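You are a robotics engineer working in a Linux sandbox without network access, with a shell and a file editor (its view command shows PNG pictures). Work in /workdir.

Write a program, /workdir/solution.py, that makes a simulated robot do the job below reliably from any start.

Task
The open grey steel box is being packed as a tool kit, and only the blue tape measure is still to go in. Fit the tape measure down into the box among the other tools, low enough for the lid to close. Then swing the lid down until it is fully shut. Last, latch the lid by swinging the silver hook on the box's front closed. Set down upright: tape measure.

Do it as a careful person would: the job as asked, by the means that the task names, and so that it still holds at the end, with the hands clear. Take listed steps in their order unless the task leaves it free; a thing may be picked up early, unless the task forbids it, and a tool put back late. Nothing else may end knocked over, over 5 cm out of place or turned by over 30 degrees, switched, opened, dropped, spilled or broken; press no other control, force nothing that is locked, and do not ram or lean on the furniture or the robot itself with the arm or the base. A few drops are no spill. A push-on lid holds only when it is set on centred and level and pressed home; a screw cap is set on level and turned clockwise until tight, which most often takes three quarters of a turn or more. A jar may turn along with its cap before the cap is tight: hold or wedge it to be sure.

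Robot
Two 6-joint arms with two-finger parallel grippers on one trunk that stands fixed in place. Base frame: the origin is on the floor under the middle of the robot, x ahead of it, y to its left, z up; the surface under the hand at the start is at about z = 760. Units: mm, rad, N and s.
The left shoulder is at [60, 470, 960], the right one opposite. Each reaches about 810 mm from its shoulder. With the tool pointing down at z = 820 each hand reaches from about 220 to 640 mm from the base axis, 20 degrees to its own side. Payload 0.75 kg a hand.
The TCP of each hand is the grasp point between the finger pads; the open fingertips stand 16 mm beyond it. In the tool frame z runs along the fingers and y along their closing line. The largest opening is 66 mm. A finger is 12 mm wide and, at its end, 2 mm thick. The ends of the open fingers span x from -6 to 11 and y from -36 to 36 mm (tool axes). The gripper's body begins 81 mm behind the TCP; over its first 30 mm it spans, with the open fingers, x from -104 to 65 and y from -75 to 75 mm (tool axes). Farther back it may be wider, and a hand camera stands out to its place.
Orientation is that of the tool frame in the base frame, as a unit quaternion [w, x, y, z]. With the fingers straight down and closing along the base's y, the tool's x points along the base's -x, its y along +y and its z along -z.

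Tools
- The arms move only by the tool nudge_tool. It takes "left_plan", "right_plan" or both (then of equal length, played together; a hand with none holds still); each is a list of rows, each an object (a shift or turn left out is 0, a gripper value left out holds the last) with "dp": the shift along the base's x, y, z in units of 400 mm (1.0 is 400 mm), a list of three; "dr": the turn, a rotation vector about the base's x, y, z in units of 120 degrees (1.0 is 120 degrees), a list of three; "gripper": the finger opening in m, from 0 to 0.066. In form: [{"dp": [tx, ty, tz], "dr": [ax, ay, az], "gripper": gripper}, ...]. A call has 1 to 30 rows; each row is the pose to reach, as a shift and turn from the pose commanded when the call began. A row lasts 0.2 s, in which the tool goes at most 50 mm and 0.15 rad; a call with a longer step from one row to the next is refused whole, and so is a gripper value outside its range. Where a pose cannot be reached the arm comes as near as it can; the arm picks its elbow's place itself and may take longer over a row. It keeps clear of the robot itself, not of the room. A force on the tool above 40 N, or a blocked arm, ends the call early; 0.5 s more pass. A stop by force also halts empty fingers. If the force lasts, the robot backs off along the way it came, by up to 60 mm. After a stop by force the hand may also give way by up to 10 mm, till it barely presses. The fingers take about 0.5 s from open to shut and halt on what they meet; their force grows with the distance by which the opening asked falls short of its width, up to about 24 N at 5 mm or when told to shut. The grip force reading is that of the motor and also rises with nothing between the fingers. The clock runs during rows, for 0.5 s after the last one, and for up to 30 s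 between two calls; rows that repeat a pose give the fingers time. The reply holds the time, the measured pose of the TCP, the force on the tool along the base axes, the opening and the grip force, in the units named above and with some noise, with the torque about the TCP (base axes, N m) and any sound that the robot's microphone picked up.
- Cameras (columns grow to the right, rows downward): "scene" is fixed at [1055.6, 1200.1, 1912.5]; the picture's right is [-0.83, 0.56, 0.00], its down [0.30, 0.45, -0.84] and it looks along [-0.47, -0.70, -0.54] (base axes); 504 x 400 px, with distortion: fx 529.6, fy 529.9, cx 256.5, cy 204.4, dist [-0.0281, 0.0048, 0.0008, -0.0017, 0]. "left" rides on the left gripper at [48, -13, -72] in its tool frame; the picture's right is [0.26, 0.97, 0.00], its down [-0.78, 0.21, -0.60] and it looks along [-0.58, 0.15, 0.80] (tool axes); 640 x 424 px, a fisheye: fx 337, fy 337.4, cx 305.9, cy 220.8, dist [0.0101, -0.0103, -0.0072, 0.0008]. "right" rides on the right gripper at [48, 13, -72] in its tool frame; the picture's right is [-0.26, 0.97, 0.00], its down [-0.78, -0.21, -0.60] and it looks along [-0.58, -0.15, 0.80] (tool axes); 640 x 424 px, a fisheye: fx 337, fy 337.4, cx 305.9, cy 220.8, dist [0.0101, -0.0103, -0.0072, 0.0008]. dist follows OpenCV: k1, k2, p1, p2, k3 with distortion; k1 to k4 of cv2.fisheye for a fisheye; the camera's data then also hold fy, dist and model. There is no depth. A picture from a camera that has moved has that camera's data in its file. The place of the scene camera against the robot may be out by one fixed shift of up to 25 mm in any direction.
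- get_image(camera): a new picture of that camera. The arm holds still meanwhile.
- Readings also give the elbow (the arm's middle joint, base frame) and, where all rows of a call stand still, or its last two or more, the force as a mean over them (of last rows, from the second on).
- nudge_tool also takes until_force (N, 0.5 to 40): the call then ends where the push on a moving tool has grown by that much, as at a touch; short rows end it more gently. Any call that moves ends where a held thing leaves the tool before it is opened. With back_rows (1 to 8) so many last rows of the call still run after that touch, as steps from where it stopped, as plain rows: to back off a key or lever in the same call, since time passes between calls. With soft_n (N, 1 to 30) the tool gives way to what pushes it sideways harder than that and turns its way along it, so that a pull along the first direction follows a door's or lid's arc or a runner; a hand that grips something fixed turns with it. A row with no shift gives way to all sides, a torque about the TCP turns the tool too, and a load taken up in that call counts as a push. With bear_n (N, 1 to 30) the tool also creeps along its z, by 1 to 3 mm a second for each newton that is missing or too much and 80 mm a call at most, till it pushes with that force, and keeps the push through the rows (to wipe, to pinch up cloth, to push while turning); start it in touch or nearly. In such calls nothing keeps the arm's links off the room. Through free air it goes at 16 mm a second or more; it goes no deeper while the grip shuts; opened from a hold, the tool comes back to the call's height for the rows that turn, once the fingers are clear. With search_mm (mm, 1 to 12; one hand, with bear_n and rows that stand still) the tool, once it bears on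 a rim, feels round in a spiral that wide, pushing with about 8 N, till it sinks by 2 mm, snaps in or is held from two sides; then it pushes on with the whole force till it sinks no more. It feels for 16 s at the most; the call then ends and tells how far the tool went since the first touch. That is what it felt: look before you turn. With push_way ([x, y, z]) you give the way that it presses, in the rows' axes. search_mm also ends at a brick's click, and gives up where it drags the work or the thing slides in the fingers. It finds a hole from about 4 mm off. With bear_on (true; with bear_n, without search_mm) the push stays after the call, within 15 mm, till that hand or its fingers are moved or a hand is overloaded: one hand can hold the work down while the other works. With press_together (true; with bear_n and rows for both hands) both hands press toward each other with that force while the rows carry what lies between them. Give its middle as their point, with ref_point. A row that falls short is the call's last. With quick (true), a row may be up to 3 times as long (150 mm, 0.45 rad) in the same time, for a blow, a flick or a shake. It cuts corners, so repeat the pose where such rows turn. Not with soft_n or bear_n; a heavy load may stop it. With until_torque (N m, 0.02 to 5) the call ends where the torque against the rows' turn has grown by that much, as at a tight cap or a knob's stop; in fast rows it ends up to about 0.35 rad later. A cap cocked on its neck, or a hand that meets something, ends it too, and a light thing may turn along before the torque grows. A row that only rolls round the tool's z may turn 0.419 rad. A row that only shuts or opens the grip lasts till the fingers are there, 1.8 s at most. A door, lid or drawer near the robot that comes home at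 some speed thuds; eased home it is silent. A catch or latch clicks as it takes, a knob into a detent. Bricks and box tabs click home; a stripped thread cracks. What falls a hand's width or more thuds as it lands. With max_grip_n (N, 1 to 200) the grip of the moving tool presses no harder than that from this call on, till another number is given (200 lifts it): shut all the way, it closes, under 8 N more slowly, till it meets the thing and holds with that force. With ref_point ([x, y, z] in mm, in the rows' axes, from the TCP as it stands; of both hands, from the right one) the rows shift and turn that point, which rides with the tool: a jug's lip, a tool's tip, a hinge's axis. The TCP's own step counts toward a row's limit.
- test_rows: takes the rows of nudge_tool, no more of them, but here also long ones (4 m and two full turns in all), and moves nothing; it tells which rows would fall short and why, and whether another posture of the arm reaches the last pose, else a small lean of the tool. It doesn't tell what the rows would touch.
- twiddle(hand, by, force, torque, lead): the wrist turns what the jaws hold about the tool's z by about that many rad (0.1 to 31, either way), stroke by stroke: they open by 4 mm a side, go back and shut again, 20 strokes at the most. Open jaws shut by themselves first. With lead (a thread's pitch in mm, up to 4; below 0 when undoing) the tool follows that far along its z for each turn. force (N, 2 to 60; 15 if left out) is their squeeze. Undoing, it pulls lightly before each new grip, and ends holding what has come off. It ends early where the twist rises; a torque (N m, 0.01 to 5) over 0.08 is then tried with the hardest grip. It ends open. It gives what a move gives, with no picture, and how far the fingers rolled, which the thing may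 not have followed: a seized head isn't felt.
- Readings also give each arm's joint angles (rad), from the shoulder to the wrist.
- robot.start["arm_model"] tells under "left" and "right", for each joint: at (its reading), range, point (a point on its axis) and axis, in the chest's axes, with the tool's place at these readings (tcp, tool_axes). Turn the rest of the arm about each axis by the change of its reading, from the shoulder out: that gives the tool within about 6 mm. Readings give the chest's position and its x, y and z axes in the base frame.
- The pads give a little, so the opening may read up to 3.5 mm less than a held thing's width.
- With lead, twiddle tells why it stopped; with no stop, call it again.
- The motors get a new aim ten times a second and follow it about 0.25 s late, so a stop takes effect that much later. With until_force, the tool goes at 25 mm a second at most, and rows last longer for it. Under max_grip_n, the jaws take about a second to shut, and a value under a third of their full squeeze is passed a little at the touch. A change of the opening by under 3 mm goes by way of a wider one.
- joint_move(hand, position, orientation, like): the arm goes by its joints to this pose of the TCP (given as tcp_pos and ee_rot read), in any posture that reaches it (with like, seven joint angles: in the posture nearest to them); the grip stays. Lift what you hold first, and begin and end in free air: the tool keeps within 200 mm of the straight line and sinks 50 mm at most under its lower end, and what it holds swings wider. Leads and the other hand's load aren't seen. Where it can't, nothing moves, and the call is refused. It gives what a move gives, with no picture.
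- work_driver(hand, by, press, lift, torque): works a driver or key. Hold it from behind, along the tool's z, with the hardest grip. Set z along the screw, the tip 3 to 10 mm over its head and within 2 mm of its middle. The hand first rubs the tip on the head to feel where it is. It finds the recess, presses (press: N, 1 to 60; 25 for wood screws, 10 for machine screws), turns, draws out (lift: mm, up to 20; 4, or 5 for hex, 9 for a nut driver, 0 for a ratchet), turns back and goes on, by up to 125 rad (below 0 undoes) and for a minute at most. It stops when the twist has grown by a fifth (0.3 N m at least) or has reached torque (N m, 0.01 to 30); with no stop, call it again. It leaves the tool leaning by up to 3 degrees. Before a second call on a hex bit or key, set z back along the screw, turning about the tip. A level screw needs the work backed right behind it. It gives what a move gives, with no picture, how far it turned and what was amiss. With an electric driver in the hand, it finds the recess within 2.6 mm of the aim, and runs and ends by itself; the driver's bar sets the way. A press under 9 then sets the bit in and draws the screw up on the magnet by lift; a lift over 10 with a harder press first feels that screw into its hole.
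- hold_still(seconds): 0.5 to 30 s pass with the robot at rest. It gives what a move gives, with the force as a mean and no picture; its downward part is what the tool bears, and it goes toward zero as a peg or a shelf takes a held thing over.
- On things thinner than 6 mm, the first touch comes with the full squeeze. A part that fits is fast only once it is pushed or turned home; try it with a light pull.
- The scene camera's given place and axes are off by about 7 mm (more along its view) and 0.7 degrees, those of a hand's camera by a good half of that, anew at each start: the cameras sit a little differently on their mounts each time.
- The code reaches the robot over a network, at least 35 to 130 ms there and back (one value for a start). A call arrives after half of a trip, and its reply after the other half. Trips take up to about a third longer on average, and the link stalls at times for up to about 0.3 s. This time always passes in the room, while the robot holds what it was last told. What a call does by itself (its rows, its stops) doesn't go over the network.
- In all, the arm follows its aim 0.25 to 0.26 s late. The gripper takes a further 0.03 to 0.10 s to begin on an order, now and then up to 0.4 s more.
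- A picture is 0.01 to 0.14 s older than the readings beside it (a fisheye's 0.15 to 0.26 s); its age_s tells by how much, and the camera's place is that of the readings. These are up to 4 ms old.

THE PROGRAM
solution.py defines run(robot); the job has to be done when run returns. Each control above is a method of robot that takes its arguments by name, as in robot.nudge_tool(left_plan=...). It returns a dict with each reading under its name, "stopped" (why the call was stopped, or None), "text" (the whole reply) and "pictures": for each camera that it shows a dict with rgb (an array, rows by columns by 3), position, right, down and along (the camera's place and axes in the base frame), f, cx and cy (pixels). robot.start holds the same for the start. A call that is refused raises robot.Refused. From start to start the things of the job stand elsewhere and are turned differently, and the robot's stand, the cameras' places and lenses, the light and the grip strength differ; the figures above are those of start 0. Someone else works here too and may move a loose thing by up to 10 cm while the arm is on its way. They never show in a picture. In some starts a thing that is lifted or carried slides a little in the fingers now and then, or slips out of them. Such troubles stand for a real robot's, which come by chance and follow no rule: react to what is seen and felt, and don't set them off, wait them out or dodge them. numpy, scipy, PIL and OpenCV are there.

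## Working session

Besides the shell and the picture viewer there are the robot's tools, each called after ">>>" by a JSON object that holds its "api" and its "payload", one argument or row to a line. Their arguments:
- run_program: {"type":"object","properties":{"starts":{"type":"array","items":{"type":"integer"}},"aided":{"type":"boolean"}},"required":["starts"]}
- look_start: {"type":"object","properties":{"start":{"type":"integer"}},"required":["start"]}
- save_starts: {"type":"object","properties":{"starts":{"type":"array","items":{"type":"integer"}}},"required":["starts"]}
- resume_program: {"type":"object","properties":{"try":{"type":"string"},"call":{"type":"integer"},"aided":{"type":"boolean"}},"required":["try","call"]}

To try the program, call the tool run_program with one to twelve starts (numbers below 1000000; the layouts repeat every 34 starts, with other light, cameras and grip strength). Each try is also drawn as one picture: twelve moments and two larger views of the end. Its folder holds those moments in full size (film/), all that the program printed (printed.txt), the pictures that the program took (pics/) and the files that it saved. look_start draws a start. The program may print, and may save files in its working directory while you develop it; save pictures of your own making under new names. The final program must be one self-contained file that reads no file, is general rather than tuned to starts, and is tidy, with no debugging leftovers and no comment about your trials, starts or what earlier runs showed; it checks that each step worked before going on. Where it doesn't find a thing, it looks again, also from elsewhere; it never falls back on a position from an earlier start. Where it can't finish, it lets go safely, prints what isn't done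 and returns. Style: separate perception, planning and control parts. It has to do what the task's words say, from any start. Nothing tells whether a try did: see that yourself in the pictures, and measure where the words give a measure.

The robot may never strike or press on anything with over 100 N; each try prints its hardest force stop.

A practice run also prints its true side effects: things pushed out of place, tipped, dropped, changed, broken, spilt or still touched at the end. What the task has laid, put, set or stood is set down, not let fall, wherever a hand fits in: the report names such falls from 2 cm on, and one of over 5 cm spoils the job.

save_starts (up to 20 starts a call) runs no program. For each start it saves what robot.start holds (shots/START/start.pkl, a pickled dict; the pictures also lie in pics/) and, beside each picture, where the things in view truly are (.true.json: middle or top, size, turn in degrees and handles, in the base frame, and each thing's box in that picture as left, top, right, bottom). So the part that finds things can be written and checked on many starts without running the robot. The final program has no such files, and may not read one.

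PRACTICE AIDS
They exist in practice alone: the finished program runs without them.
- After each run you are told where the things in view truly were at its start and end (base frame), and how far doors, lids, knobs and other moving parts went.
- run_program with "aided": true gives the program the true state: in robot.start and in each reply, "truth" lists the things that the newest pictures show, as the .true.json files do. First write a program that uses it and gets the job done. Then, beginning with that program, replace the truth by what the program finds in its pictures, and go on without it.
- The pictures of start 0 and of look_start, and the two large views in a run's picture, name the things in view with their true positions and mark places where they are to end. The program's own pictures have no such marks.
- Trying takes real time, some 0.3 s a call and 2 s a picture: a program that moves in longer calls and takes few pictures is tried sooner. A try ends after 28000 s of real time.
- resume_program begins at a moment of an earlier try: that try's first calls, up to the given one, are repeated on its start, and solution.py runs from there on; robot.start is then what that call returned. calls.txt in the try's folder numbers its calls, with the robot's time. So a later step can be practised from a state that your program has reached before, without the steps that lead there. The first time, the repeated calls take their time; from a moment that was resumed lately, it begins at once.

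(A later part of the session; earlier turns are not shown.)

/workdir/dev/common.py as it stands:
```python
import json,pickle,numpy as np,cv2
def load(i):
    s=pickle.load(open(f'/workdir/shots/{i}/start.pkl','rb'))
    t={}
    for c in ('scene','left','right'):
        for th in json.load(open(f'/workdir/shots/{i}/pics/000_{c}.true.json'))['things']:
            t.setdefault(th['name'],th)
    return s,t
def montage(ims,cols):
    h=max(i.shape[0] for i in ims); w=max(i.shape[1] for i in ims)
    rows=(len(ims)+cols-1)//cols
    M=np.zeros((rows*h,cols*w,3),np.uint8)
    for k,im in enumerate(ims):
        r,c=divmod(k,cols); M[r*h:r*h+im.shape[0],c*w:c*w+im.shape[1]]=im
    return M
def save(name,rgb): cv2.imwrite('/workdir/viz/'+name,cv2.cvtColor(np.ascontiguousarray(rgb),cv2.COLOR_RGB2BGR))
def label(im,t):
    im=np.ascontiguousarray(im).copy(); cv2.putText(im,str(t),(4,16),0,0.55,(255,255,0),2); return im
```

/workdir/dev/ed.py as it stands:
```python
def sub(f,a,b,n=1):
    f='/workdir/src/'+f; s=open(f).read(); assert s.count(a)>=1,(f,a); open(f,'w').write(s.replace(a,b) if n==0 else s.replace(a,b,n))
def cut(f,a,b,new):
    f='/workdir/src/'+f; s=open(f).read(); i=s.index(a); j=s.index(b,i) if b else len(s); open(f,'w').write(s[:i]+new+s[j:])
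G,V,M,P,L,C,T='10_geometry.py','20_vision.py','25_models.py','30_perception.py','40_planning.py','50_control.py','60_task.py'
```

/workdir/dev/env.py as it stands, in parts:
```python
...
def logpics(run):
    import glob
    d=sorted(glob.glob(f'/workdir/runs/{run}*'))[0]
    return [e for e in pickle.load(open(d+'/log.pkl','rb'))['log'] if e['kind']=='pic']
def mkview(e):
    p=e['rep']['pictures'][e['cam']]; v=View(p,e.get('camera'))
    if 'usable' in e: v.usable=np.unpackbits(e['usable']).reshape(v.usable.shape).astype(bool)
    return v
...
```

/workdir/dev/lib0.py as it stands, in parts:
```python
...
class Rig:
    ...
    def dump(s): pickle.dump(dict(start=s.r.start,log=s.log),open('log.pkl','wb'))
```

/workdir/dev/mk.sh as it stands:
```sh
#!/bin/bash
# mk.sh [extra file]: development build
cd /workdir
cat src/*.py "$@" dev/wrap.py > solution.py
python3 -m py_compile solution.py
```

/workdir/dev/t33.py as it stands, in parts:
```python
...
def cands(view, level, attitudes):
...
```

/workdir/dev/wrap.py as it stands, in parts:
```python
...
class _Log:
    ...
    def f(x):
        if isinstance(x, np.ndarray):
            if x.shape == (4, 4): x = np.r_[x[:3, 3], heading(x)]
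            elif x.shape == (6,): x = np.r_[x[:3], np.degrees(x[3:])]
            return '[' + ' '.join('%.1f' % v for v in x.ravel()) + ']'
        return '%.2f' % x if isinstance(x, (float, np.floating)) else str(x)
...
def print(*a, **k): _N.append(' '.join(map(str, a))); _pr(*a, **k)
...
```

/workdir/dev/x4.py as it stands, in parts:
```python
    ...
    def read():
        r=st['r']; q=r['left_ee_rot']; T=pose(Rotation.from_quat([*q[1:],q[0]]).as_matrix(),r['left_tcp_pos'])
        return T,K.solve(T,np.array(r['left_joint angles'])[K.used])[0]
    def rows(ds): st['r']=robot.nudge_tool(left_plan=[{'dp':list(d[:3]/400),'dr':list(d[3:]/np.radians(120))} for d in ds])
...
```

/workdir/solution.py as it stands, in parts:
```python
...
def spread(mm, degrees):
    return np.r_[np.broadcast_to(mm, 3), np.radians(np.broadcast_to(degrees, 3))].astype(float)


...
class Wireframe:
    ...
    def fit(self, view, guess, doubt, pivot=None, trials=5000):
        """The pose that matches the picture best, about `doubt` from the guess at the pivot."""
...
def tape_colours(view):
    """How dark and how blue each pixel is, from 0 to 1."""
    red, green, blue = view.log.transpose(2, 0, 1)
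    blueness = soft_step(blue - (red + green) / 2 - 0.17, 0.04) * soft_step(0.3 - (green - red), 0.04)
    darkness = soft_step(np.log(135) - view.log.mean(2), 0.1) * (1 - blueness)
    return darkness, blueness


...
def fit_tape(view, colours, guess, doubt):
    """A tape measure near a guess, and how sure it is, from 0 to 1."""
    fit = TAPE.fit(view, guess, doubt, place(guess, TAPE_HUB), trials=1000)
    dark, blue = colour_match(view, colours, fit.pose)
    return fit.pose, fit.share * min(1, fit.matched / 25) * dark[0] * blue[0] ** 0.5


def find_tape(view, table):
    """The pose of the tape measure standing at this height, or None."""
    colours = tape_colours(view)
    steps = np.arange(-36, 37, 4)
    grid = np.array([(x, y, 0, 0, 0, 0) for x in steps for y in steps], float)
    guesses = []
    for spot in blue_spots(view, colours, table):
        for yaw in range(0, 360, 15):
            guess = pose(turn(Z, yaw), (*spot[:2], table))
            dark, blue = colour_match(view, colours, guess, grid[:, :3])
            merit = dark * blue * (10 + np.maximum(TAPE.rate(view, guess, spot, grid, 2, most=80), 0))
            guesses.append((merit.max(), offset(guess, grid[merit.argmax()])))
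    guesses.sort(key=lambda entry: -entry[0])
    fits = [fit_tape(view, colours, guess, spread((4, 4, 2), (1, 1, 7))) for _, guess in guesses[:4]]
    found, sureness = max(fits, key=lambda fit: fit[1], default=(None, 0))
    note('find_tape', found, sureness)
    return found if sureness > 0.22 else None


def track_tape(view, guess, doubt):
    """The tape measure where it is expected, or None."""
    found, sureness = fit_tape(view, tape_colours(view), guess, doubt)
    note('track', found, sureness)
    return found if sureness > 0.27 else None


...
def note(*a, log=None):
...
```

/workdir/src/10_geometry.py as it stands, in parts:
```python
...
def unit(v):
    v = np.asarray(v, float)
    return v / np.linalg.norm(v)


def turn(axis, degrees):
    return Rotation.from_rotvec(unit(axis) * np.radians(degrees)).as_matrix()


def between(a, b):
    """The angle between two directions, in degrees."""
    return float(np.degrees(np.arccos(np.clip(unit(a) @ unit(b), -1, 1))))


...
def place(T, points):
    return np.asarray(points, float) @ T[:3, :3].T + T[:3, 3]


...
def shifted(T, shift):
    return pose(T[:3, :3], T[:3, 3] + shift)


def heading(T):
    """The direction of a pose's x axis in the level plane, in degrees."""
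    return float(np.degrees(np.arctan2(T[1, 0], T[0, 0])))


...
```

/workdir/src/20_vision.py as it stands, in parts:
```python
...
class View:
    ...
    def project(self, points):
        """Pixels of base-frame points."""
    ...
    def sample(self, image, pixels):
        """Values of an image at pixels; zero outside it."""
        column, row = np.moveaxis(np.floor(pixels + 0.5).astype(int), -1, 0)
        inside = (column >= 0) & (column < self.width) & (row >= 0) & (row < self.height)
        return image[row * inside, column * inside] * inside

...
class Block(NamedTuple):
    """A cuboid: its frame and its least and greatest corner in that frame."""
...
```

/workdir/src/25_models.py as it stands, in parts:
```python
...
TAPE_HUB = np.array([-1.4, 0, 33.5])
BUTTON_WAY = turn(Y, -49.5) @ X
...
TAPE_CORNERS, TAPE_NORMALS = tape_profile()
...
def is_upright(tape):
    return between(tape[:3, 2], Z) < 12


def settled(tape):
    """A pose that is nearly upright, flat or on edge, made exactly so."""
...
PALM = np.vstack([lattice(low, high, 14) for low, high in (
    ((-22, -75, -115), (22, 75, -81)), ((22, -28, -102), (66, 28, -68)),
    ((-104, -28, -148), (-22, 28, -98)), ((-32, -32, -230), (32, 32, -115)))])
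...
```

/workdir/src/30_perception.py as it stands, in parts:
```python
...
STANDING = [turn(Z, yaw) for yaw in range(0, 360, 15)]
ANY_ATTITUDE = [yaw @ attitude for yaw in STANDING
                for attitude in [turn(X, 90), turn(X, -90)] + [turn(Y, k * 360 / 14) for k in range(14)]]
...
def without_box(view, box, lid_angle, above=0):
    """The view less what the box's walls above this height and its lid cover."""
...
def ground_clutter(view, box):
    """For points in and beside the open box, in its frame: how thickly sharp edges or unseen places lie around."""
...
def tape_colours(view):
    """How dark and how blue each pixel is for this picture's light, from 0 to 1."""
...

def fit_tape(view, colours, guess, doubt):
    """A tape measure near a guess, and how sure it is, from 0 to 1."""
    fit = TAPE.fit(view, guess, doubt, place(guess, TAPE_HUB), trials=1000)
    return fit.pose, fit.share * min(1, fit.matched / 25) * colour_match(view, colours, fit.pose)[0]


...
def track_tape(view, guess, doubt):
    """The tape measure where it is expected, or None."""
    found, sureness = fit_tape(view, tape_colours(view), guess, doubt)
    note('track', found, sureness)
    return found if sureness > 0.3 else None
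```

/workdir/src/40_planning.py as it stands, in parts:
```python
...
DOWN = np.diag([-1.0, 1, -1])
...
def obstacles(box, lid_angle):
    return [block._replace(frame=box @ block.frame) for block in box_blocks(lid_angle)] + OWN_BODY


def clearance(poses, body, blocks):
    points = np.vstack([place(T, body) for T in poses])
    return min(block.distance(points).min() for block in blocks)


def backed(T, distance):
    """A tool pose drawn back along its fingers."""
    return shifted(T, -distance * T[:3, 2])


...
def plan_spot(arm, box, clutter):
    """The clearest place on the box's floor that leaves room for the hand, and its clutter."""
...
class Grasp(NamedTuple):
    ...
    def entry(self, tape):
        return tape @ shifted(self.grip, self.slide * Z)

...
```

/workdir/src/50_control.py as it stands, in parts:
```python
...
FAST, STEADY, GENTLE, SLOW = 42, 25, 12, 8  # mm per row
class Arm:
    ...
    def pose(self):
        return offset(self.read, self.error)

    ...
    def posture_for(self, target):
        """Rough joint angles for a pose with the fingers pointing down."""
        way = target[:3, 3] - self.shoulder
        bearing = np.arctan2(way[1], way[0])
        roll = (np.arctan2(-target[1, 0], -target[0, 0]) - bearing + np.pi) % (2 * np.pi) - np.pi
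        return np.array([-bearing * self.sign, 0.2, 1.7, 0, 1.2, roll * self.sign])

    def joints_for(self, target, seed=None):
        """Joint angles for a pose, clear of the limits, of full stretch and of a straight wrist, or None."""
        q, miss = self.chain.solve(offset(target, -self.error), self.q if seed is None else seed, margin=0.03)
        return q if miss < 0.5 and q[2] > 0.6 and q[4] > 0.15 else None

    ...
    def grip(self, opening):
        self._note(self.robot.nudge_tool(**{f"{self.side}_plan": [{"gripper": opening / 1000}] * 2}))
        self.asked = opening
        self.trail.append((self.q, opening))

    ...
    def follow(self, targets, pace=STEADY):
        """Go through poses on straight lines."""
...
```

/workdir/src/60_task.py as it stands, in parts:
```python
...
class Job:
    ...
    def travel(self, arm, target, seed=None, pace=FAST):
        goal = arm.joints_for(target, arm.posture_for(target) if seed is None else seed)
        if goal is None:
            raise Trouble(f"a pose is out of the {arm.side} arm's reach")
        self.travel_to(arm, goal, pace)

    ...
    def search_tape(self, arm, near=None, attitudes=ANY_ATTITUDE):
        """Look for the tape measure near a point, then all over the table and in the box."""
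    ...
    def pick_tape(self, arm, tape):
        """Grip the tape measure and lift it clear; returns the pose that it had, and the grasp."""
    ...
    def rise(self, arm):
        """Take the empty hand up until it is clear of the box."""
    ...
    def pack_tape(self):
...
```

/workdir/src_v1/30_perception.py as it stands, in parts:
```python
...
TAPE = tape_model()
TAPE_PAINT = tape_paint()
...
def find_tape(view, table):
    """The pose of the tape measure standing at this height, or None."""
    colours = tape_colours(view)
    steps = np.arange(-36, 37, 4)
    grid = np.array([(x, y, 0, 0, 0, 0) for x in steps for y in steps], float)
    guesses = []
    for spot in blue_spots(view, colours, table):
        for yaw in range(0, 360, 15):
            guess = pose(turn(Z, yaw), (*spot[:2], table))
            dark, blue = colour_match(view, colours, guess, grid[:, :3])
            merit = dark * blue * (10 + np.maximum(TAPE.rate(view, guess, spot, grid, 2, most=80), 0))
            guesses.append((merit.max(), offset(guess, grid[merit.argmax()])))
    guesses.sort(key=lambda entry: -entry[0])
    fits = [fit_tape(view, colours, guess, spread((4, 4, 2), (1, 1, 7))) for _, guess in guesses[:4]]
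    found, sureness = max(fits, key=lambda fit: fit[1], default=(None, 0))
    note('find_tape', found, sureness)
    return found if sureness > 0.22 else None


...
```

```bash
cd /workdir/dev; cat > t34.py <<'EOF'
from env import *
D=pickle.load(open('/tmp/cands.pkl','rb'))
def means(view,image,paint,T):
    weight = paint[:, 1] @ T[:3, :3].T @ unit(view.camera[:3, 3] - T[:3, 3]) - 0.1
    pixels = view.project(place(T, paint[weight > 0, 0])); weight = weight[weight > 0] * view.sample(view.usable, pixels)
    return (view.sample(image, pixels) * weight).sum() / (weight.sum() + 0.5), weight.sum()
dark,blue=TAPE_PAINT
rim=np.array([(c+y*Y,n) for c,n in zip(TAPE_CORNERS,TAPE_NORMALS) for y in (-4,0,4) if unit(c-TAPE_HUB)@BUTTON_WAY<.88]+[((x,y,0),-Z) for x in range(-28,29,4) for y in (-4,0,4)]+[((s*35.6,y,z),s*X) for s in (1,-1) for z in (6,10,14,18) for y in (-4,0,4)])
F=[]
for r,e,t,C in D:
    v=without_box(mkview(e),e['box'],105,70); d,b=tape_colours(v); rows=[]
    for T,matched,share in C:
        ok=t is not None and np.linalg.norm(place(T,(0,0,33.5))-t['centre'])<20 and abs(between(T[:3,2],Z)-t['tilt'])<15 and (abs((heading(T)-t['yaw']+180)%360-180)<15 or 95<t['tilt']<110)
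        rows.append((ok,is_upright(T),share,matched,means(v,d,dark,T)[0],means(v,b,blue,T)[0],means(v,b,rim,T)[0],means(v,b,dark,T)[0],*means(v,b,blue[:9],T),between(T[:3,2],Z)))
    F.append((r,e['n'],t and t['tilt'],np.array(rows,float).reshape(-1,11)))
pickle.dump(F,open('/tmp/F.pkl','wb'))
EOF
python3 t34.py; cat > t35.py <<'EOF'
import pickle,numpy as np
np.set_printoptions(suppress=True,precision=2,linewidth=170)
F=pickle.load(open('/tmp/F.pkl','rb'))
def ev(name,f,show=False):
    good=[];bad=[];lst=[]
    for r,n,tilt,A in F:
        if not len(A): continue
        ok,up,share,matched,d,b,rb,db,but,bw,tl=A.T
        s=f(up,share,matched,d,b,rb,db,but,bw); k=s.argmax()
        (good if ok[k] else bad).append(s[k])
        if not ok[k] and s[k]>.22: lst.append('%s:%d t%s s%.2f tl%.0f best-ok %.2f'%(r[1:],n,tilt,s[k],tl[k],(s*ok).max()))
    print(name,'good',len(good),np.sort(good)[:8],'bad',np.sort(bad)[-10:])
    if show: print(*lst,sep='\n')
base=lambda up,share,matched,d,b,rb,db,but,bw: share*np.minimum(1,matched/25)*d*b**.5
ev('base',base,True)
for k in (1.5,3):
  for p in (1,1.15):
    ev('rim %s %s'%(k,p),lambda up,share,matched,d,b,rb,db,but,bw: base(up,share,matched,d,b,rb,db,but,bw)*np.maximum(1-k*rb,0)*np.where(up,1,1/p),k==3 and p>1)
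    ev('dark %s %s'%(k,p),lambda up,share,matched,d,b,rb,db,but,bw: share*np.minimum(1,matched/25)*np.maximum(d-k*db,0)*b**.5*np.where(up,1,1/p))
for m in (40,60):
    ev('m %s'%m,lambda up,share,matched,d,b,rb,db,but,bw: share*np.minimum(1,matched/m)*d*b**.5*np.maximum(1-3*rb,0)*np.where(up,1,1/1.15),True)
ev('p',lambda up,share,matched,d,b,rb,db,but,bw: share*np.minimum(1,matched/50)*d*b**.5*np.where(up,1,1/1.2),True)
EOF
python3 t35.py
```

```text
base good 91 [0.29 0.37 0.4  0.42 0.42 0.42 0.43 0.43] bad [0.34 0.39 0.4  0.44 0.44 0.46 0.48 0.48 0.48 0.52]
22_start19:29 t155 s0.44 tl156 best-ok 0.39
22_start2:23 t155 s0.44 tl158 best-ok 0.38
22_start3:24 t155 s0.39 tl179 best-ok 0.38
22_start41:25 t103 s0.40 tl154 best-ok 0.25
16_start28:42 t1 s0.34 tl96 best-ok 0.30
17_start14:41 t1 s0.52 tl71 best-ok 0.52
17_start2:42 t1 s0.48 tl73 best-ok 0.48
17_start25:4 t1 s0.46 tl24 best-ok 0.39
17_start5:37 t1 s0.31 tl78 best-ok 0.30
17_start6:4 t1 s0.25 tl0 best-ok 0.00
17_start6:50 t1 s0.25 tl49 best-ok 0.07
18_start47:6 t1 s0.48 tl82 best-ok 0.46
19_start58:46 t1 s0.48 tl0 best-ok 0.46
19_start63:45 t1 s0.25 tl53 best-ok 0.00
rim 1.5 1 good 96 [0.29 0.3  0.3  0.37 0.4  0.41 0.42 0.42] bad [0.16 0.17 0.22 0.24 0.38 0.4  0.43 0.44 0.46 0.47]
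dark 1.5 1 good 95 [0.29 0.3  0.37 0.4  0.41 0.42 0.42 0.43] bad [0.16 0.19 0.23 0.3  0.38 0.4  0.43 0.44 0.46 0.47]
rim 1.5 1.15 good 96 [0.29 0.3  0.3  0.32 0.35 0.36 0.36 0.37] bad [0.16 0.17 0.19 0.21 0.33 0.35 0.38 0.38 0.4  0.47]
dark 1.5 1.15 good 96 [0.29 0.3  0.3  0.32 0.35 0.36 0.36 0.37] bad [0.15 0.16 0.17 0.2  0.33 0.35 0.38 0.38 0.4  0.47]
rim 3 1 good 96 [0.29 0.29 0.3  0.36 0.4  0.41 0.41 0.42] bad [0.15 0.16 0.19 0.23 0.38 0.4  0.43 0.43 0.46 0.46]
dark 3 1 good 95 [0.29 0.29 0.36 0.4  0.41 0.41 0.42 0.43] bad [0.15 0.16 0.2  0.29 0.38 0.4  0.43 0.44 0.46 0.47]
rim 3 1.15 good 96 [0.29 0.29 0.3  0.32 0.35 0.36 0.36 0.37] bad [0.13 0.16 0.17 0.2  0.33 0.34 0.37 0.38 0.4  0.46]
22_start19:29 t155 s0.38 tl156 best-ok 0.34
22_start2:23 t155 s0.37 tl158 best-ok 0.33
22_start3:24 t155 s0.33 tl179 best-ok 0.32
22_start41:25 t103 s0.34 tl154 best-ok 0.22
17_start25:4 t1 s0.40 tl24 best-ok 0.39
19_start58:46 t1 s0.46 tl0 best-ok 0.46
dark 3 1.15 good 96 [0.29 0.29 0.29 0.32 0.34 0.36 0.36 0.37] bad [0.13 0.14 0.15 0.17 0.33 0.35 0.37 0.38 0.4  0.47]
m 40 good 97 [0.18 0.29 0.3  0.32 0.35 0.36 0.36 0.37] bad [0.1  0.11 0.12 0.13 0.13 0.26 0.33 0.34 0.37 0.38]
22_start19:29 t155 s0.38 tl156 best-ok 0.34
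22_start2:23 t155 s0.37 tl158 best-ok 0.33
22_start3:24 t155 s0.33 tl179 best-ok 0.32
22_start41:25 t103 s0.34 tl154 best-ok 0.22
17_start25:4 t1 s0.26 tl24 best-ok 0.25
m 60 good 97 [0.12 0.25 0.25 0.29 0.3  0.32 0.32 0.35] bad [0.07 0.08 0.08 0.08 0.12 0.17 0.33 0.34 0.37 0.38]
22_start19:29 t155 s0.38 tl156 best-ok 0.34
22_start2:23 t155 s0.37 tl158 best-ok 0.33
22_start3:24 t155 s0.33 tl179 best-ok 0.32
22_start41:25 t103 s0.34 tl154 best-ok 0.18
p good 97 [0.15 0.29 0.3  0.3  0.3  0.31 0.34 0.35] bad [0.09 0.1  0.12 0.13 0.13 0.2  0.32 0.34 0.36 0.37]
22_start19:29 t155 s0.37 tl156 best-ok 0.33
22_start2:23 t155 s0.36 tl158 best-ok 0.32
22_start3:24 t155 s0.32 tl179 best-ok 0.31
22_start41:25 t103 s0.34 tl154 best-ok 0.21
```

```bash
cd /workdir/dev; python3 - <<'EOF'
from ed import *
sub(P,"fit.share * min(1, fit.matched / 25)","fit.share * min(1, fit.matched / 50)")
cut(P,"    guesses.sort(key=lambda entry: -entry[0])","def track_tape",'''    guesses = [guess for _, guess in sorted(guesses, key=lambda entry: -entry[0])]
    standing = [guess for guess in guesses if is_upright(guess)][:4]
    fallen = [settled(fit_tape(view, colours, guess, spread((4, 4, 2), 8))[0])
              for guess in [guess for guess in guesses if not is_upright(guess)][:8]]
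    fits = [fit_tape(view, colours, guess, spread((4, 4, 2), (1, 1, 7))) for guess in standing + fallen]
    found, sureness = max(fits, key=lambda fit: fit[1] * (1.2 if is_upright(fit[0]) else 1), default=(np.eye(4), 0))
    note('find_tape', found, between(found[:3, 2], Z), sureness)
    return settled(found) if sureness > 0.25 else None


''')
sub(P,"return found if sureness > 0.3 else None","return found if sureness > 0.25 else None")
sub(P,"    return darkness, blueness\n","    return darkness, blueness\n")
EOF
cd /workdir; bash dev/mk.sh; python3 -m pyflakes solution.py 2>/dev/null | head; cat dev/t25.py
```

```text
from env import *
import inspect
class A: shoulder=np.array([60,470,960.])
V=[]
for r in sorted(glob.glob('/workdir/runs/01[78]_*')):
  P=[e for e in logpics(r.split('/')[-1]) if e['cam']=='left' and 'box' in e][:1]
  V+=[(mkview(e),e['box']) for e in P]
src=open('/workdir/src/30_perception.py').read(); src=src[src.index('def floor_clutter'):src.index('def soft_step')]
foot = lattice((-TAPE_WIDTH / 2, -TAPE_LENGTH / 2, 0), (TAPE_WIDTH / 2, TAPE_LENGTH / 2, 0), 8)
for thr in (.08,):
 for sg in (10,):
    exec(src.replace('0.05 **','%g **'%thr).replace('0), 7)','0), %g)'%sg))
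    R=[]
    for v,box in V:
        cl=floor_clutter(v,box); sp,c=plan_spot(A,box,cl); R.append((sp[0],sp[1],c,min(cl(np.array(p)+foot).mean() for p in ((40,60,0),(0,100,0),(-42,-60,0))),cl(np.array((42,135,0))+foot).mean()))
    R=np.array(R); print(thr,sg,R[:,0].max(),R[:,1].astype(int),'%.3f %.3f %.3f'%(R[:,2].max(),R[:,3].min(),R[:,4].min()))
```

```bash
cd /workdir/dev; cat > t25.py <<'EOF'
from env import *
class A: shoulder=np.array([60,470,960.])
for r in sorted(glob.glob('/workdir/runs/01[789]_*')):
  for e in [e for e in logpics(r.split('/')[-1]) if e['cam']=='left' and 'box' in e][:1]:
    sp,c=plan_spot(A,e['box'],ground_clutter(mkview(e),e['box'])); print(r[-10:],sp[:2],'%.3f'%c,end=' | ')
EOF
python3 t25.py
```

```text
017_start0 [-42.   110.07] 0.008 | 017_start1 [-42.  106.1] 0.009 | 17_start14 [-42.   116.02] 0.009 | 017_start2 [-42.   94.2] 0.007 | 17_start25 [-42.   114.03] 0.008 | 17_start28 [-42.  106.1] 0.006 | 017_start5 [-42.   116.02] 0.012 | 017_start6 [-42.   112.05] 0.007 | 18_start37 [-42.   110.07] 0.034 | 18_start38 [-42.   108.08] 0.011 | 18_start41 [-42.   112.05] 0.010 | 18_start42 [-42.   112.05] 0.008 | 18_start43 [-42.    96.18] 0.008 | 18_start44 [-42.  106.1] 0.009 | 18_start45 [-42.   112.05] 0.007 | 18_start46 [-42.    98.17] 0.004 | 18_start47 [-42.  106.1] 0.010 | 18_start49 [-42.   114.03] 0.008 | 18_start50 [-42.   102.13] 0.007 | 18_start51 [-42.   112.05] 0.014 | 19_start52 [-42.   112.05] 0.009 | 19_start54 [-42.   108.08] 0.008 | 19_start55 [-42.    96.18] 0.011 | 19_start56 [-42.   104.12] 0.008 | 19_start57 [-42.   116.02] 0.011 | 19_start58 [-42.   114.03] 0.009 | 19_start60 [-42.   104.12] 0.011 | 19_start61 [-42.   110.07] 0.010 | 19_start62 [-42.   110.07] 0.009 | 19_start63 [-42.   108.08] 0.011 | 19_start64 [-42.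   112.05] 0.009 | 19_start65 [-42.   114.03] 0.011 | 
```

>>> {"api": "run_program", "payload": {
  "starts": [66,67,68,69],
  "aided": true
}}

```text
start 66: the program ran to its end; ended at 167 s after 79 calls; force stops 0; side effects: none; picture: runs/023_start66/film.png
truly, at the start (base frame, mm): tape measure middle [268.0, 290.0, 793.0], turned 130.0 degrees; safe box top [370.0, 0.0, 764.0], turned -90.0 degrees; battery box lid middle [518.0, 1.0, 980.0], turned to 105.0 degrees (shut 0.0, open 105.0); battery box hook middle [261.0, -26.0, 857.0], turned to 70.0 degrees (shut 0.0, open 70.0); sanding block middle [350.0, 410.0, 775.0], turned -90.0 degrees
truly, at the end (base frame, mm): battery box lid middle [369.0, 2.0, 904.0], turned to -0.0 degrees (shut 0.0, open 105.0); battery box hook middle [262.0, -6.0, 880.0], turned to 0.0 degrees (shut 0.0, open 70.0); sanding block middle [350.0, 410.0, 775.0], turned -90.0 degrees
truly, parts that move: battery box lid turns from 0 (shut) to 105 (open) degrees: 105 at the start, -0 to 105 on the way, -0 at the end; battery box hook turns from 0 (shut) to 70 (open) degrees: 70 at the start, -0 to 70 on the way, 0 at the end
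The tape measure stands in the box, the lid is shut and the hook is closed.

start 67: the program ran to its end; ended at 171 s after 74 calls; force stops 0; side effects: none; picture: runs/023_start67/film.png
truly, at the start (base frame, mm): tape measure middle [263.0, 147.0, 793.0], turned -20.0 degrees; safe box top [370.0, -100.0, 764.0], turned -90.0 degrees; battery box lid middle [518.0, -99.0, 980.0], turned to 105.0 degrees (shut 0.0, open 105.0); battery box hook middle [261.0, -126.0, 857.0], turned to 70.0 degrees (shut 0.0, open 70.0); sanding block middle [350.0, 310.0, 775.0], turned -90.0 degrees; black propeller middle [611.0, -397.0, 874.0], turned -134.0 degrees; motor bell middle [627.0, -413.0, 874.0], turned to 0.0 degrees (shut 0.0, open 360.0)
truly, at the end (base frame, mm): battery box lid middle [368.0, -99.0, 904.0], turned to -0.0 degrees (shut 0.0, open 105.0); battery box hook middle [261.0, -107.0, 880.0], turned to 0.0 degrees (shut 0.0, open 70.0); black propeller middle [611.0, -397.0, 874.0], turned -134.0 degrees; sanding block middle [350.0, 310.0, 775.0], turned -90.0 degrees; motor bell middle [627.0, -413.0, 874.0], turned to 0.0 degrees (shut 0.0, open 360.0)
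truly, parts that move: battery box lid turns from 0 (shut) to 105 (open) degrees: 105 at the start, -0 to 105 on the way, -0 at the end; battery box hook turns from 0 (shut) to 70 (open) degrees: 70 at the start, -0 to 70 on the way, 0 at the end; motor bell turns from 0 (shut) to 360 (open) degrees: 0 at the start, 0 to 0 on the way, 0 at the end
The tape measure stands in the box, the lid is shut and the hook is closed.

start 68: the program ran to its end; ended at 172 s after 81 calls; force stops 0; side effects: none; picture: runs/023_start68/film.png
truly, at the start (base frame, mm): tape measure middle [352.0, 261.0, 793.0], turned 120.0 degrees; safe box top [420.0, 0.0, 764.0], turned -90.0 degrees; battery box lid middle [568.0, 1.0, 980.0], turned to 105.0 degrees (shut 0.0, open 105.0); battery box hook middle [311.0, -26.0, 857.0], turned to 70.0 degrees (shut 0.0, open 70.0); sanding block middle [400.0, 410.0, 775.0], turned -90.0 degrees
truly, at the end (base frame, mm): battery box lid middle [418.0, 2.0, 904.0], turned to -0.0 degrees (shut 0.0, open 105.0); battery box hook middle [311.0, -7.0, 880.0], turned to 0.0 degrees (shut 0.0, open 70.0); sanding block middle [400.0, 410.0, 775.0], turned -90.0 degrees
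truly, parts that move: battery box lid turns from 0 (shut) to 105 (open) degrees: 105 at the start, -0 to 105 on the way, -0 at the end; battery box hook turns from 0 (shut) to 70 (open) degrees: 70 at the start, -0 to 70 on the way, 0 at the end
The tape measure stands in the box, the lid is shut and the hook is closed.

start 69: the program ran to its end; ended at 165 s after 74 calls; force stops 0; side effects: none; picture: runs/023_start69/film.png
truly, at the start (base frame, mm): tape measure middle [386.0, 187.0, 793.0], turned 1.0 degrees; safe box top [351.0, -73.0, 764.0], turned -93.0 degrees; battery box lid middle [499.0, -80.0, 980.0], turned to 105.0 degrees (shut 0.0, open 105.0); battery box hook middle [241.0, -93.0, 857.0], turned to 70.0 degrees (shut 0.0, open 70.0); sanding block middle [350.0, 310.0, 775.0], turned -90.0 degrees; black propeller middle [611.0, -397.0, 874.0], turned -134.0 degrees; motor bell middle [627.0, -413.0, 874.0], turned to 0.0 degrees (shut 0.0, open 360.0)
truly, at the end (base frame, mm): battery box lid middle [350.0, -70.0, 904.0], turned to -0.0 degrees (shut 0.0, open 105.0); battery box hook middle [242.0, -73.0, 880.0], turned to 0.0 degrees (shut 0.0, open 70.0); sanding block middle [350.0, 310.0, 775.0], turned -90.0 degrees; black propeller middle [611.0, -397.0, 874.0], turned -134.0 degrees; motor bell middle [627.0, -413.0, 874.0], turned to 0.0 degrees (shut 0.0, open 360.0)
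truly, parts that move: battery box lid turns from 0 (shut) to 105 (open) degrees: 105 at the start, -0 to 105 on the way, -0 at the end; battery box hook turns from 0 (shut) to 70 (open) degrees: 70 at the start, -0 to 70 on the way, 0 at the end; motor bell turns from 0 (shut) to 360 (open) degrees: 0 at the start, 0 to 0 on the way, 0 at the end
The tape measure stands in the box, the lid is shut and the hook is closed.
```

```bash
cd /workdir; python3 dev/st.py 023; cat runs/023_start68/notes.txt | cut -c1-200; grep -h -E "track |find_tape|: now" runs/023_start6[679]/notes.txt | cut -c1-150
```

```text
023_start66 T[268, 290, 793] set(28s) T[329, 107, 797] held [18, 19, 19, 19] 
023_start67 T[263, 147, 793] set(29s) T[327, 11, 797] held [20, 20, 20, 20] 
023_start68 T[352, 261, 793] set(29s) T[379, 108, 797] held [22, 22, 22, 21] 
023_start69 T[386, 187, 793] set(29s) T[322, 37, 797] held [19, 19, 19, 19] 
1: box [421.7 3.9 769.4 -0.9]
3: track_box 0.50 0.50 [-1.8 -0.6 0.2 0.0 0.0 0.6]
4: sight 0.71 291 [415.8 0.5 763.4 -0.9] [0.0 0.0 0.0 2.7 -3.2 -0.4]
4: spot [-42.0 110.1 4.0] 0.01
6: sight 0.74 317 [414.7 -1.1 763.0 -0.9] [0.0 0.0 0.0 3.6 -1.4 0.3]
6: find_tape [352.4 262.2 763.9 119.3] 0.03 0.60
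6: grasp merit 11.78 (66, 0, True, 0)
9: sight 0.81 143 [415.3 -1.2 762.4 -0.9] [0.0 0.0 0.0 3.0 -2.0 -1.3]
9: track [350.9 260.5 764.1 119.7] 0.58
13: sight 0.84 63 [415.8 -1.3 762.2 -0.9] [0.0 0.0 0.0 2.9 -1.9 -1.8]
13: track [351.4 260.6 764.2 119.8] 0.52
17: at grasp [-0.3 0.4 2.9 -0.2 -0.2 -0.1]
20: track [-1.2 -0.1 55.3 -0.2] 0.36
20: held [-2.0 -0.2 21.7] 1.05 31.80
24: track_box 0.52 0.52 [-1.9 -0.6 0.2 0.0 -0.0 0.7]
25: sight 0.78 119 [415.6 0.6 762.3 -0.9] [0.0 0.0 0.0 2.5 -2.7 -0.6]
25: track [-0.0 -0.2 55.4 -0.2] 0.45
25: held [-1.3 -0.3 21.9] 0.13 31.80
26: above 134 [0.6 -1.3 0.6 -0.0 0.1 0.2]
28: above 102 [-1.6 -1.4 -0.7 0.1 0.4 -0.1]
29: sight 0.70 73 [415.2 1.0 760.9 -0.9] [0.0 0.0 0.0 3.0 -2.4 -0.8]
29: track [0.1 -0.2 55.0 -0.2] 0.53
29: held [-1.2 -0.4 21.5] 0.20 31.80
30: above 55 [0.4 1.3 0.9 -0.0 0.0 0.0]
31: sight 0.72 48 [415.9 1.2 762.1 -0.9] [0.0 0.0 0.0 2.8 -2.4 -1.0]
31: track [0.0 -0.1 54.8 -0.2] 0.48
31: held [-1.2 -0.4 21.3] 0.26 31.80
32: above 10 [-0.6 0.7 -2.0 -0.2 -0.2 -0.4]
33: creep [-0.5 0.7 -2.9 0.3 0.3 0.0]
34: creep [0.1 -0.4 -5.2 -0.2 -0.1 0.1]
35: creep [0.9 -1.0 -5.0 -0.1 -0.4 -0.2]
36: creep [1.4 -1.3 -5.0 -0.3 -0.3 -0.0]
37: down [-40.2 106.5 9.6 89.6] 0.99
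42: sight 0.70 300 [419.9 -0.0 762.5 -0.9] [0.0 0.0 0.0 2.9 -3.5 0.1]
42: find_tape [379.9 106.5 763.9 87.7] 0.20 0.43
42: now [-41.6 106.0 1.5 88.6] 0.00  box [420.0, 0.0]  lid 105.0 hook 70.0
45: track_box 0.63 0.64 [-1.9 -0.5 0.2 0.0 -0.0 0.6]
46: sight 0.75 271 [419.9 -0.0 762.5 -0.9] [-3.7 -13.4 -8.0 2.9 1.6 -3.3]
48: sight 0.72 151 [419.9 -0.0 762.5 -0.9] [-4.6 -13.9 -8.5 3.0 1.5 -3.5]
54: sight 0.66 127 [419.9 -0.0 762.5 -0.9] [-9.2 -5.3 -6.4 2.9 1.1 -3.6]
54:  box [420.0, 0.0]  lid 11.5 hook 70.0
56: creep [0.0 -0.3 -2.7 0.0 0.1 0.1]
57: creep [0.0 -0.4 -3.7 0.0 0.0 0.0]
58: creep [-0.2 -0.1 -5.4 -0.0 -0.3 0.0]
59: creep [0.1 -0.3 -7.7 -0.0 -0.3 0.0]
60: creep [0.4 -0.1 -10.6 -0.2 0.4 0.2]
61: creep [-0.1 -0.1 -13.0 0.1 0.2 0.0]
62: creep [-0.3 0.1 -13.0 -0.3 -0.1 -0.2]
63: creep [-0.2 0.2 -13.3 -0.3 -0.1 -0.2]
64: rest [-65.7 173.8 121.7] 65.90
  [65] time_s: 126.7 heard: thud
67: sight 0.69 139 [419.9 -0.0 762.5 -0.9] [-8.3 -5.1 -6.5 2.7 1.4 -3.5]
67: lid 0.69 0.56 0.45 0.22
67:  box [420.0, 0.0]  lid -0.0 hook 70.0
70: track_box 0.46 0.31 [12.6 4.3 0.0 -0.0 -0.0 -8.1]
71: sight 0.60 255 [419.9 -0.0 762.5 -0.9] [-4.2 8.1 1.4 -1.1 -2.0 1.5]
74: sight 0.53 207 [419.9 -0.0 762.5 -0.9] [-3.4 8.0 1.9 -1.1 -1.8 1.5]
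76: entry [-0.4 0.1 -0.7 -0.2 0.0 0.2] [0.0 0.9 0.5] 74
77: pushed [3.0 -4.6 -0.1 -0.2 -0.2 -0.9]
79: sight 0.58 176 [419.9 -0.0 762.5 -0.9] [-2.4 6.5 2.1 -1.1 -2.1 1.2]
79: hook 0 0.52 0.52
79:  box [420.0, 0.0]  lid -0.0 hook 0.0
The tape measure stands in the box, the lid is shut and the hook is closed.
6: find_tape [272.9 295.6 763.1 131.2] 0.06 0.66
9: track [269.6 286.4 763.4 131.8] 0.59
13: track [268.3 285.8 763.3 131.8] 0.55
17: track [-1.8 -0.2 51.9 -0.1] 0.46
21: track [-3.1 -0.2 52.6 -0.2] 0.46
24: track [-3.3 0.0 52.4 -0.2] 0.47
26: track [-3.3 0.0 52.4 -0.3] 0.39
39: find_tape [327.6 102.3 762.2 88.7] 0.12 0.40
39: now [-40.2 104.8 1.3 88.4] 0.00  box [370.0, 0.0]  lid 105.0 hook 70.0
6: find_tape [268.7 147.7 761.4 -18.8] 0.08 0.60
9: track [267.3 147.8 761.4 -19.6] 0.64
11: track [266.0 146.9 761.6 -19.9] 0.60
16: track [-8.5 -0.4 53.4 179.9] 0.35
20: track [-8.8 -0.7 53.2 179.9] 0.33
23: track [-8.9 -0.8 53.0 179.8] 0.38
25: track [-9.0 -1.0 52.9 179.9] 0.27
36: find_tape [331.0 11.2 761.9 -89.8] 0.08 0.45
36: now [-43.3 109.7 1.1 -90.1] 0.00  box [370.0, -100.0]  lid 105.0 hook 70.0
6: find_tape [388.8 192.6 764.0 1.6] 0.16 0.65
9: track [387.6 187.0 763.9 1.7] 0.47
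11: track [385.3 184.1 762.8 1.6] 0.32
16: track [-2.1 -0.2 53.0 179.9] 0.11
21: track [-2.5 0.4 53.4 -179.8] 0.13
24: track [-2.1 0.2 51.5 -180.0] 0.16
26: track [-2.4 0.1 53.1 -179.9] 0.09
37: find_tape [321.9 38.6 763.9 -94.3] 0.14 0.37
37: now [-35.1 107.5 1.2 -91.4] 0.00  box [351.0, -73.0]  lid 105.0 hook 70.0
```

```bash
cd /workdir/dev; cat > t36.py <<'EOF'
from env import *
out=[]
for r,ns in (('023_start69',(11,16,21,26)),('023_start67',(25,))):
  for e in logpics(r):
    if e['n'] in ns:
        v=mkview(e); d,b=tape_colours(v)
        out+= [label(cv2.resize(v.rgb,None,fx=.5,fy=.5),f"{r} {e['n']}"), cv2.resize(np.uint8(255*np.dstack([d,d*0,b])),None,fx=.5,fy=.5)]
save('a.png',montage(out,4))
EOF
python3 t36.py
```

```text
(no output)
```

View /workdir/viz/a.png

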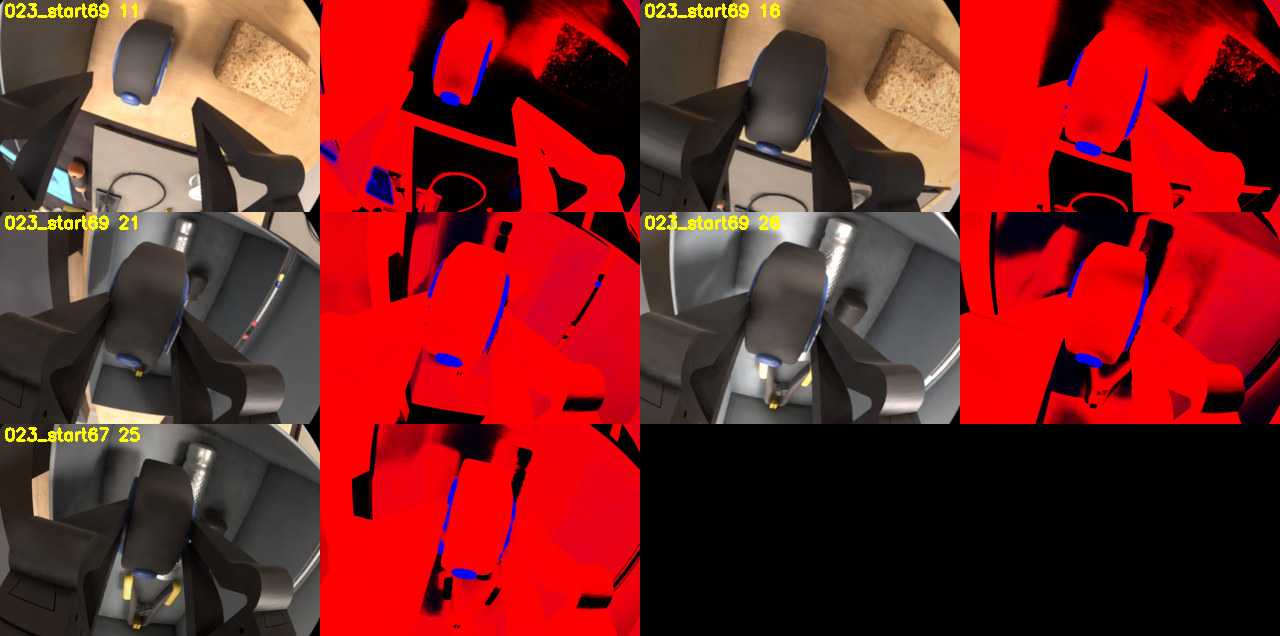

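```bash
cd /workdir/dev; cat > t37.py <<'EOF'
from env import *
exec(open('t34.py').read().split('D=pickle')[1].split('\n',1)[1].split('dark,blue')[0])
dark,blue=TAPE_PAINT
H=[];G=[]
for r in sorted(glob.glob('/workdir/runs/019_*')+glob.glob('/workdir/runs/023_*')):
    d=pickle.load(open(r+'/log.pkl','rb')); N=open(r+'/notes.txt').read()
    for e in d['log']:
        if e['kind']!='pic' or e['cam']!='left' or '\n%d: track '%e['n'] not in N: continue
        st=pickle.loads(d['snap'][e['n']-1])['left']; v=mkview(e)
        if st['held'] is not None:
            v.camera=st['mount']; g=st['held']; doubt=spread((4, 1, 4), (1, 7, 1)); L=H
        else:
            l=[l for l in N.split('\n') if l.startswith('%d: track '%e['n'])][0]; x=np.array(l.split('[')[1].split(']')[0].split(),float); g=pose(turn(Z,x[3]),x[:3]); doubt=spread((6,6,2),(1,1,5)); L=G
        f=TAPE.fit(v,g,doubt,place(g,TAPE_HUB),trials=1000); dk,b=tape_colours(v)
        L.append((f.share,f.matched,means(v,dk,dark,f.pose)[0],*means(v,b,blue,f.pose)))
for A in (np.array(H),np.array(G)):
    s=A[:,0]*np.minimum(1,A[:,1]/50)*A[:,2]*A[:,3]**.5
    print(len(A)); print(np.percentile(np.c_[A,s],(0,5,25,50),axis=0)); print(np.c_[A,s][np.argsort(s)[:6]])
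EOF
python3 t37.py
```

```text
59
[[ 0.3  18.7   0.86  0.71  4.03  0.09]
 [ 0.39 24.72  0.92  0.76  4.25  0.16]
 [ 0.49 37.26  0.95  0.78  4.58  0.33]
 [ 0.55 39.89  0.96  0.81  5.63  0.38]]
[[ 0.3  18.7   0.92  0.76  4.36  0.09]
 [ 0.33 19.84  0.94  0.77  4.26  0.11]
 [ 0.35 23.27  0.94  0.71  4.52  0.13]
 [ 0.39 24.88  0.96  0.77  4.38  0.16]
 [ 0.42 26.13  0.97  0.78  4.25  0.19]
 [ 0.48 28.57  0.97  0.77  4.18  0.23]]
34
[[ 0.51 50.31  0.91  0.75  6.95  0.44]
 [ 0.52 52.79  0.93  0.8   7.18  0.46]
 [ 0.57 66.23  0.95  0.84  7.37  0.51]
 [ 0.62 73.21  0.96  0.85  7.8   0.54]]
[[ 0.51 50.66  0.97  0.8   7.22  0.44]
 [ 0.51 50.31  0.97  0.83  7.23  0.45]
 [ 0.53 53.93  0.97  0.83  7.18  0.47]
 [ 0.55 70.11  0.94  0.84  7.56  0.47]
 [ 0.56 57.92  0.94  0.85 10.49  0.49]
 [ 0.57 69.94  0.94  0.86  7.19  0.49]]
```

```bash
cd /workdir/dev; python3 - <<'EOF'
from ed import *
sub(P,'''def fit_tape(view, colours, guess, doubt):
    """A tape measure near a guess, and how sure it is, from 0 to 1."""''','''def fit_tape(view, colours, guess, doubt, enough=50):
    """A tape measure near a guess, and how sure it is, from 0 to 1; less so with too few edge points."""''')
sub(P,"fit.matched / 50)","fit.matched / enough)")
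sub(P,"fit_tape(view, tape_colours(view), guess, doubt)","fit_tape(view, tape_colours(view), guess, doubt, enough=20)")
sub(P,"return found if sureness > 0.25 else None\n","return found if sureness > 0.22 else None\n")
EOF
grep -n "sureness >" ../src/30_perception.py
cat > e9.py <<'EOF'

def tt():
    t = _L.truth or []; t = t['things'] if isinstance(t, dict) else t; t = {x['name']: x for x in t}.get('tape measure')
    return t and (t['centre'],t['yaw'],t['tilt'])
def topple(job,rng,kind):
    arm=job.left
    tape,grasp=job.pick_tape(arm,job.search_tape(arm,attitudes=STANDING))
    for k in range(400):
        if kind==0: R=turn(Y,rng.choice((-1,1))*rng.uniform(56,62)); h=rng.uniform(65,72)
        else: R=turn(X,rng.choice((-1,1))*rng.uniform(35,48))@turn(Y,rng.uniform(-15,15)); h=rng.uniform(55,62)
        p=place(job.box,(rng.uniform(-40,50),rng.uniform(250,320),h))
        T=pose(turn(Z,rng.uniform(0,360))@DOWN@R,p); q=arm.joints_for(T,arm.posture_for(T)); U=shifted(T,80*Z)
        if q is not None and q[4]>.4 and arm.joints_for(U,q) is not None and clearance([T,U,backed(T,70)],PALM,obstacles(job.box,job.lid)+[Block(job.box,(-500,-900,-50),(500,900,30))])>8: break
    job.travel(arm,U,q); arm.follow([T],GENTLE); arm.held=None; arm.grip(66); arm.follow([backed(arm.pose,70)]); job.rise(arm)
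_search=Job.search_tape
def _search2(self,arm,near=None,attitudes=ANY_ATTITUDE):
    if not getattr(self,'toppled',0):
        self.toppled=1; rng=np.random.default_rng(int(_L.start['pictures']['scene']['rgb'].sum()))
        topple(self,rng,int(rng.random()<.6)); note('TOPPLED'); attitudes=ANY_ATTITUDE
    T=_search(self,arm,near,attitudes); note('truth',tt()); return T
Job.search_tape=_search2
def run(robot):
    job=Job(robot)
    try: job.pack_tape(); print('packed')
    except Trouble as t: print('FAIL',t)
EOF
cd ..; bash dev/mk.sh dev/e9.py
```

```text
154:    return settled(found) if sureness > 0.25 else None
161:    return found if sureness > 0.22 else None
```

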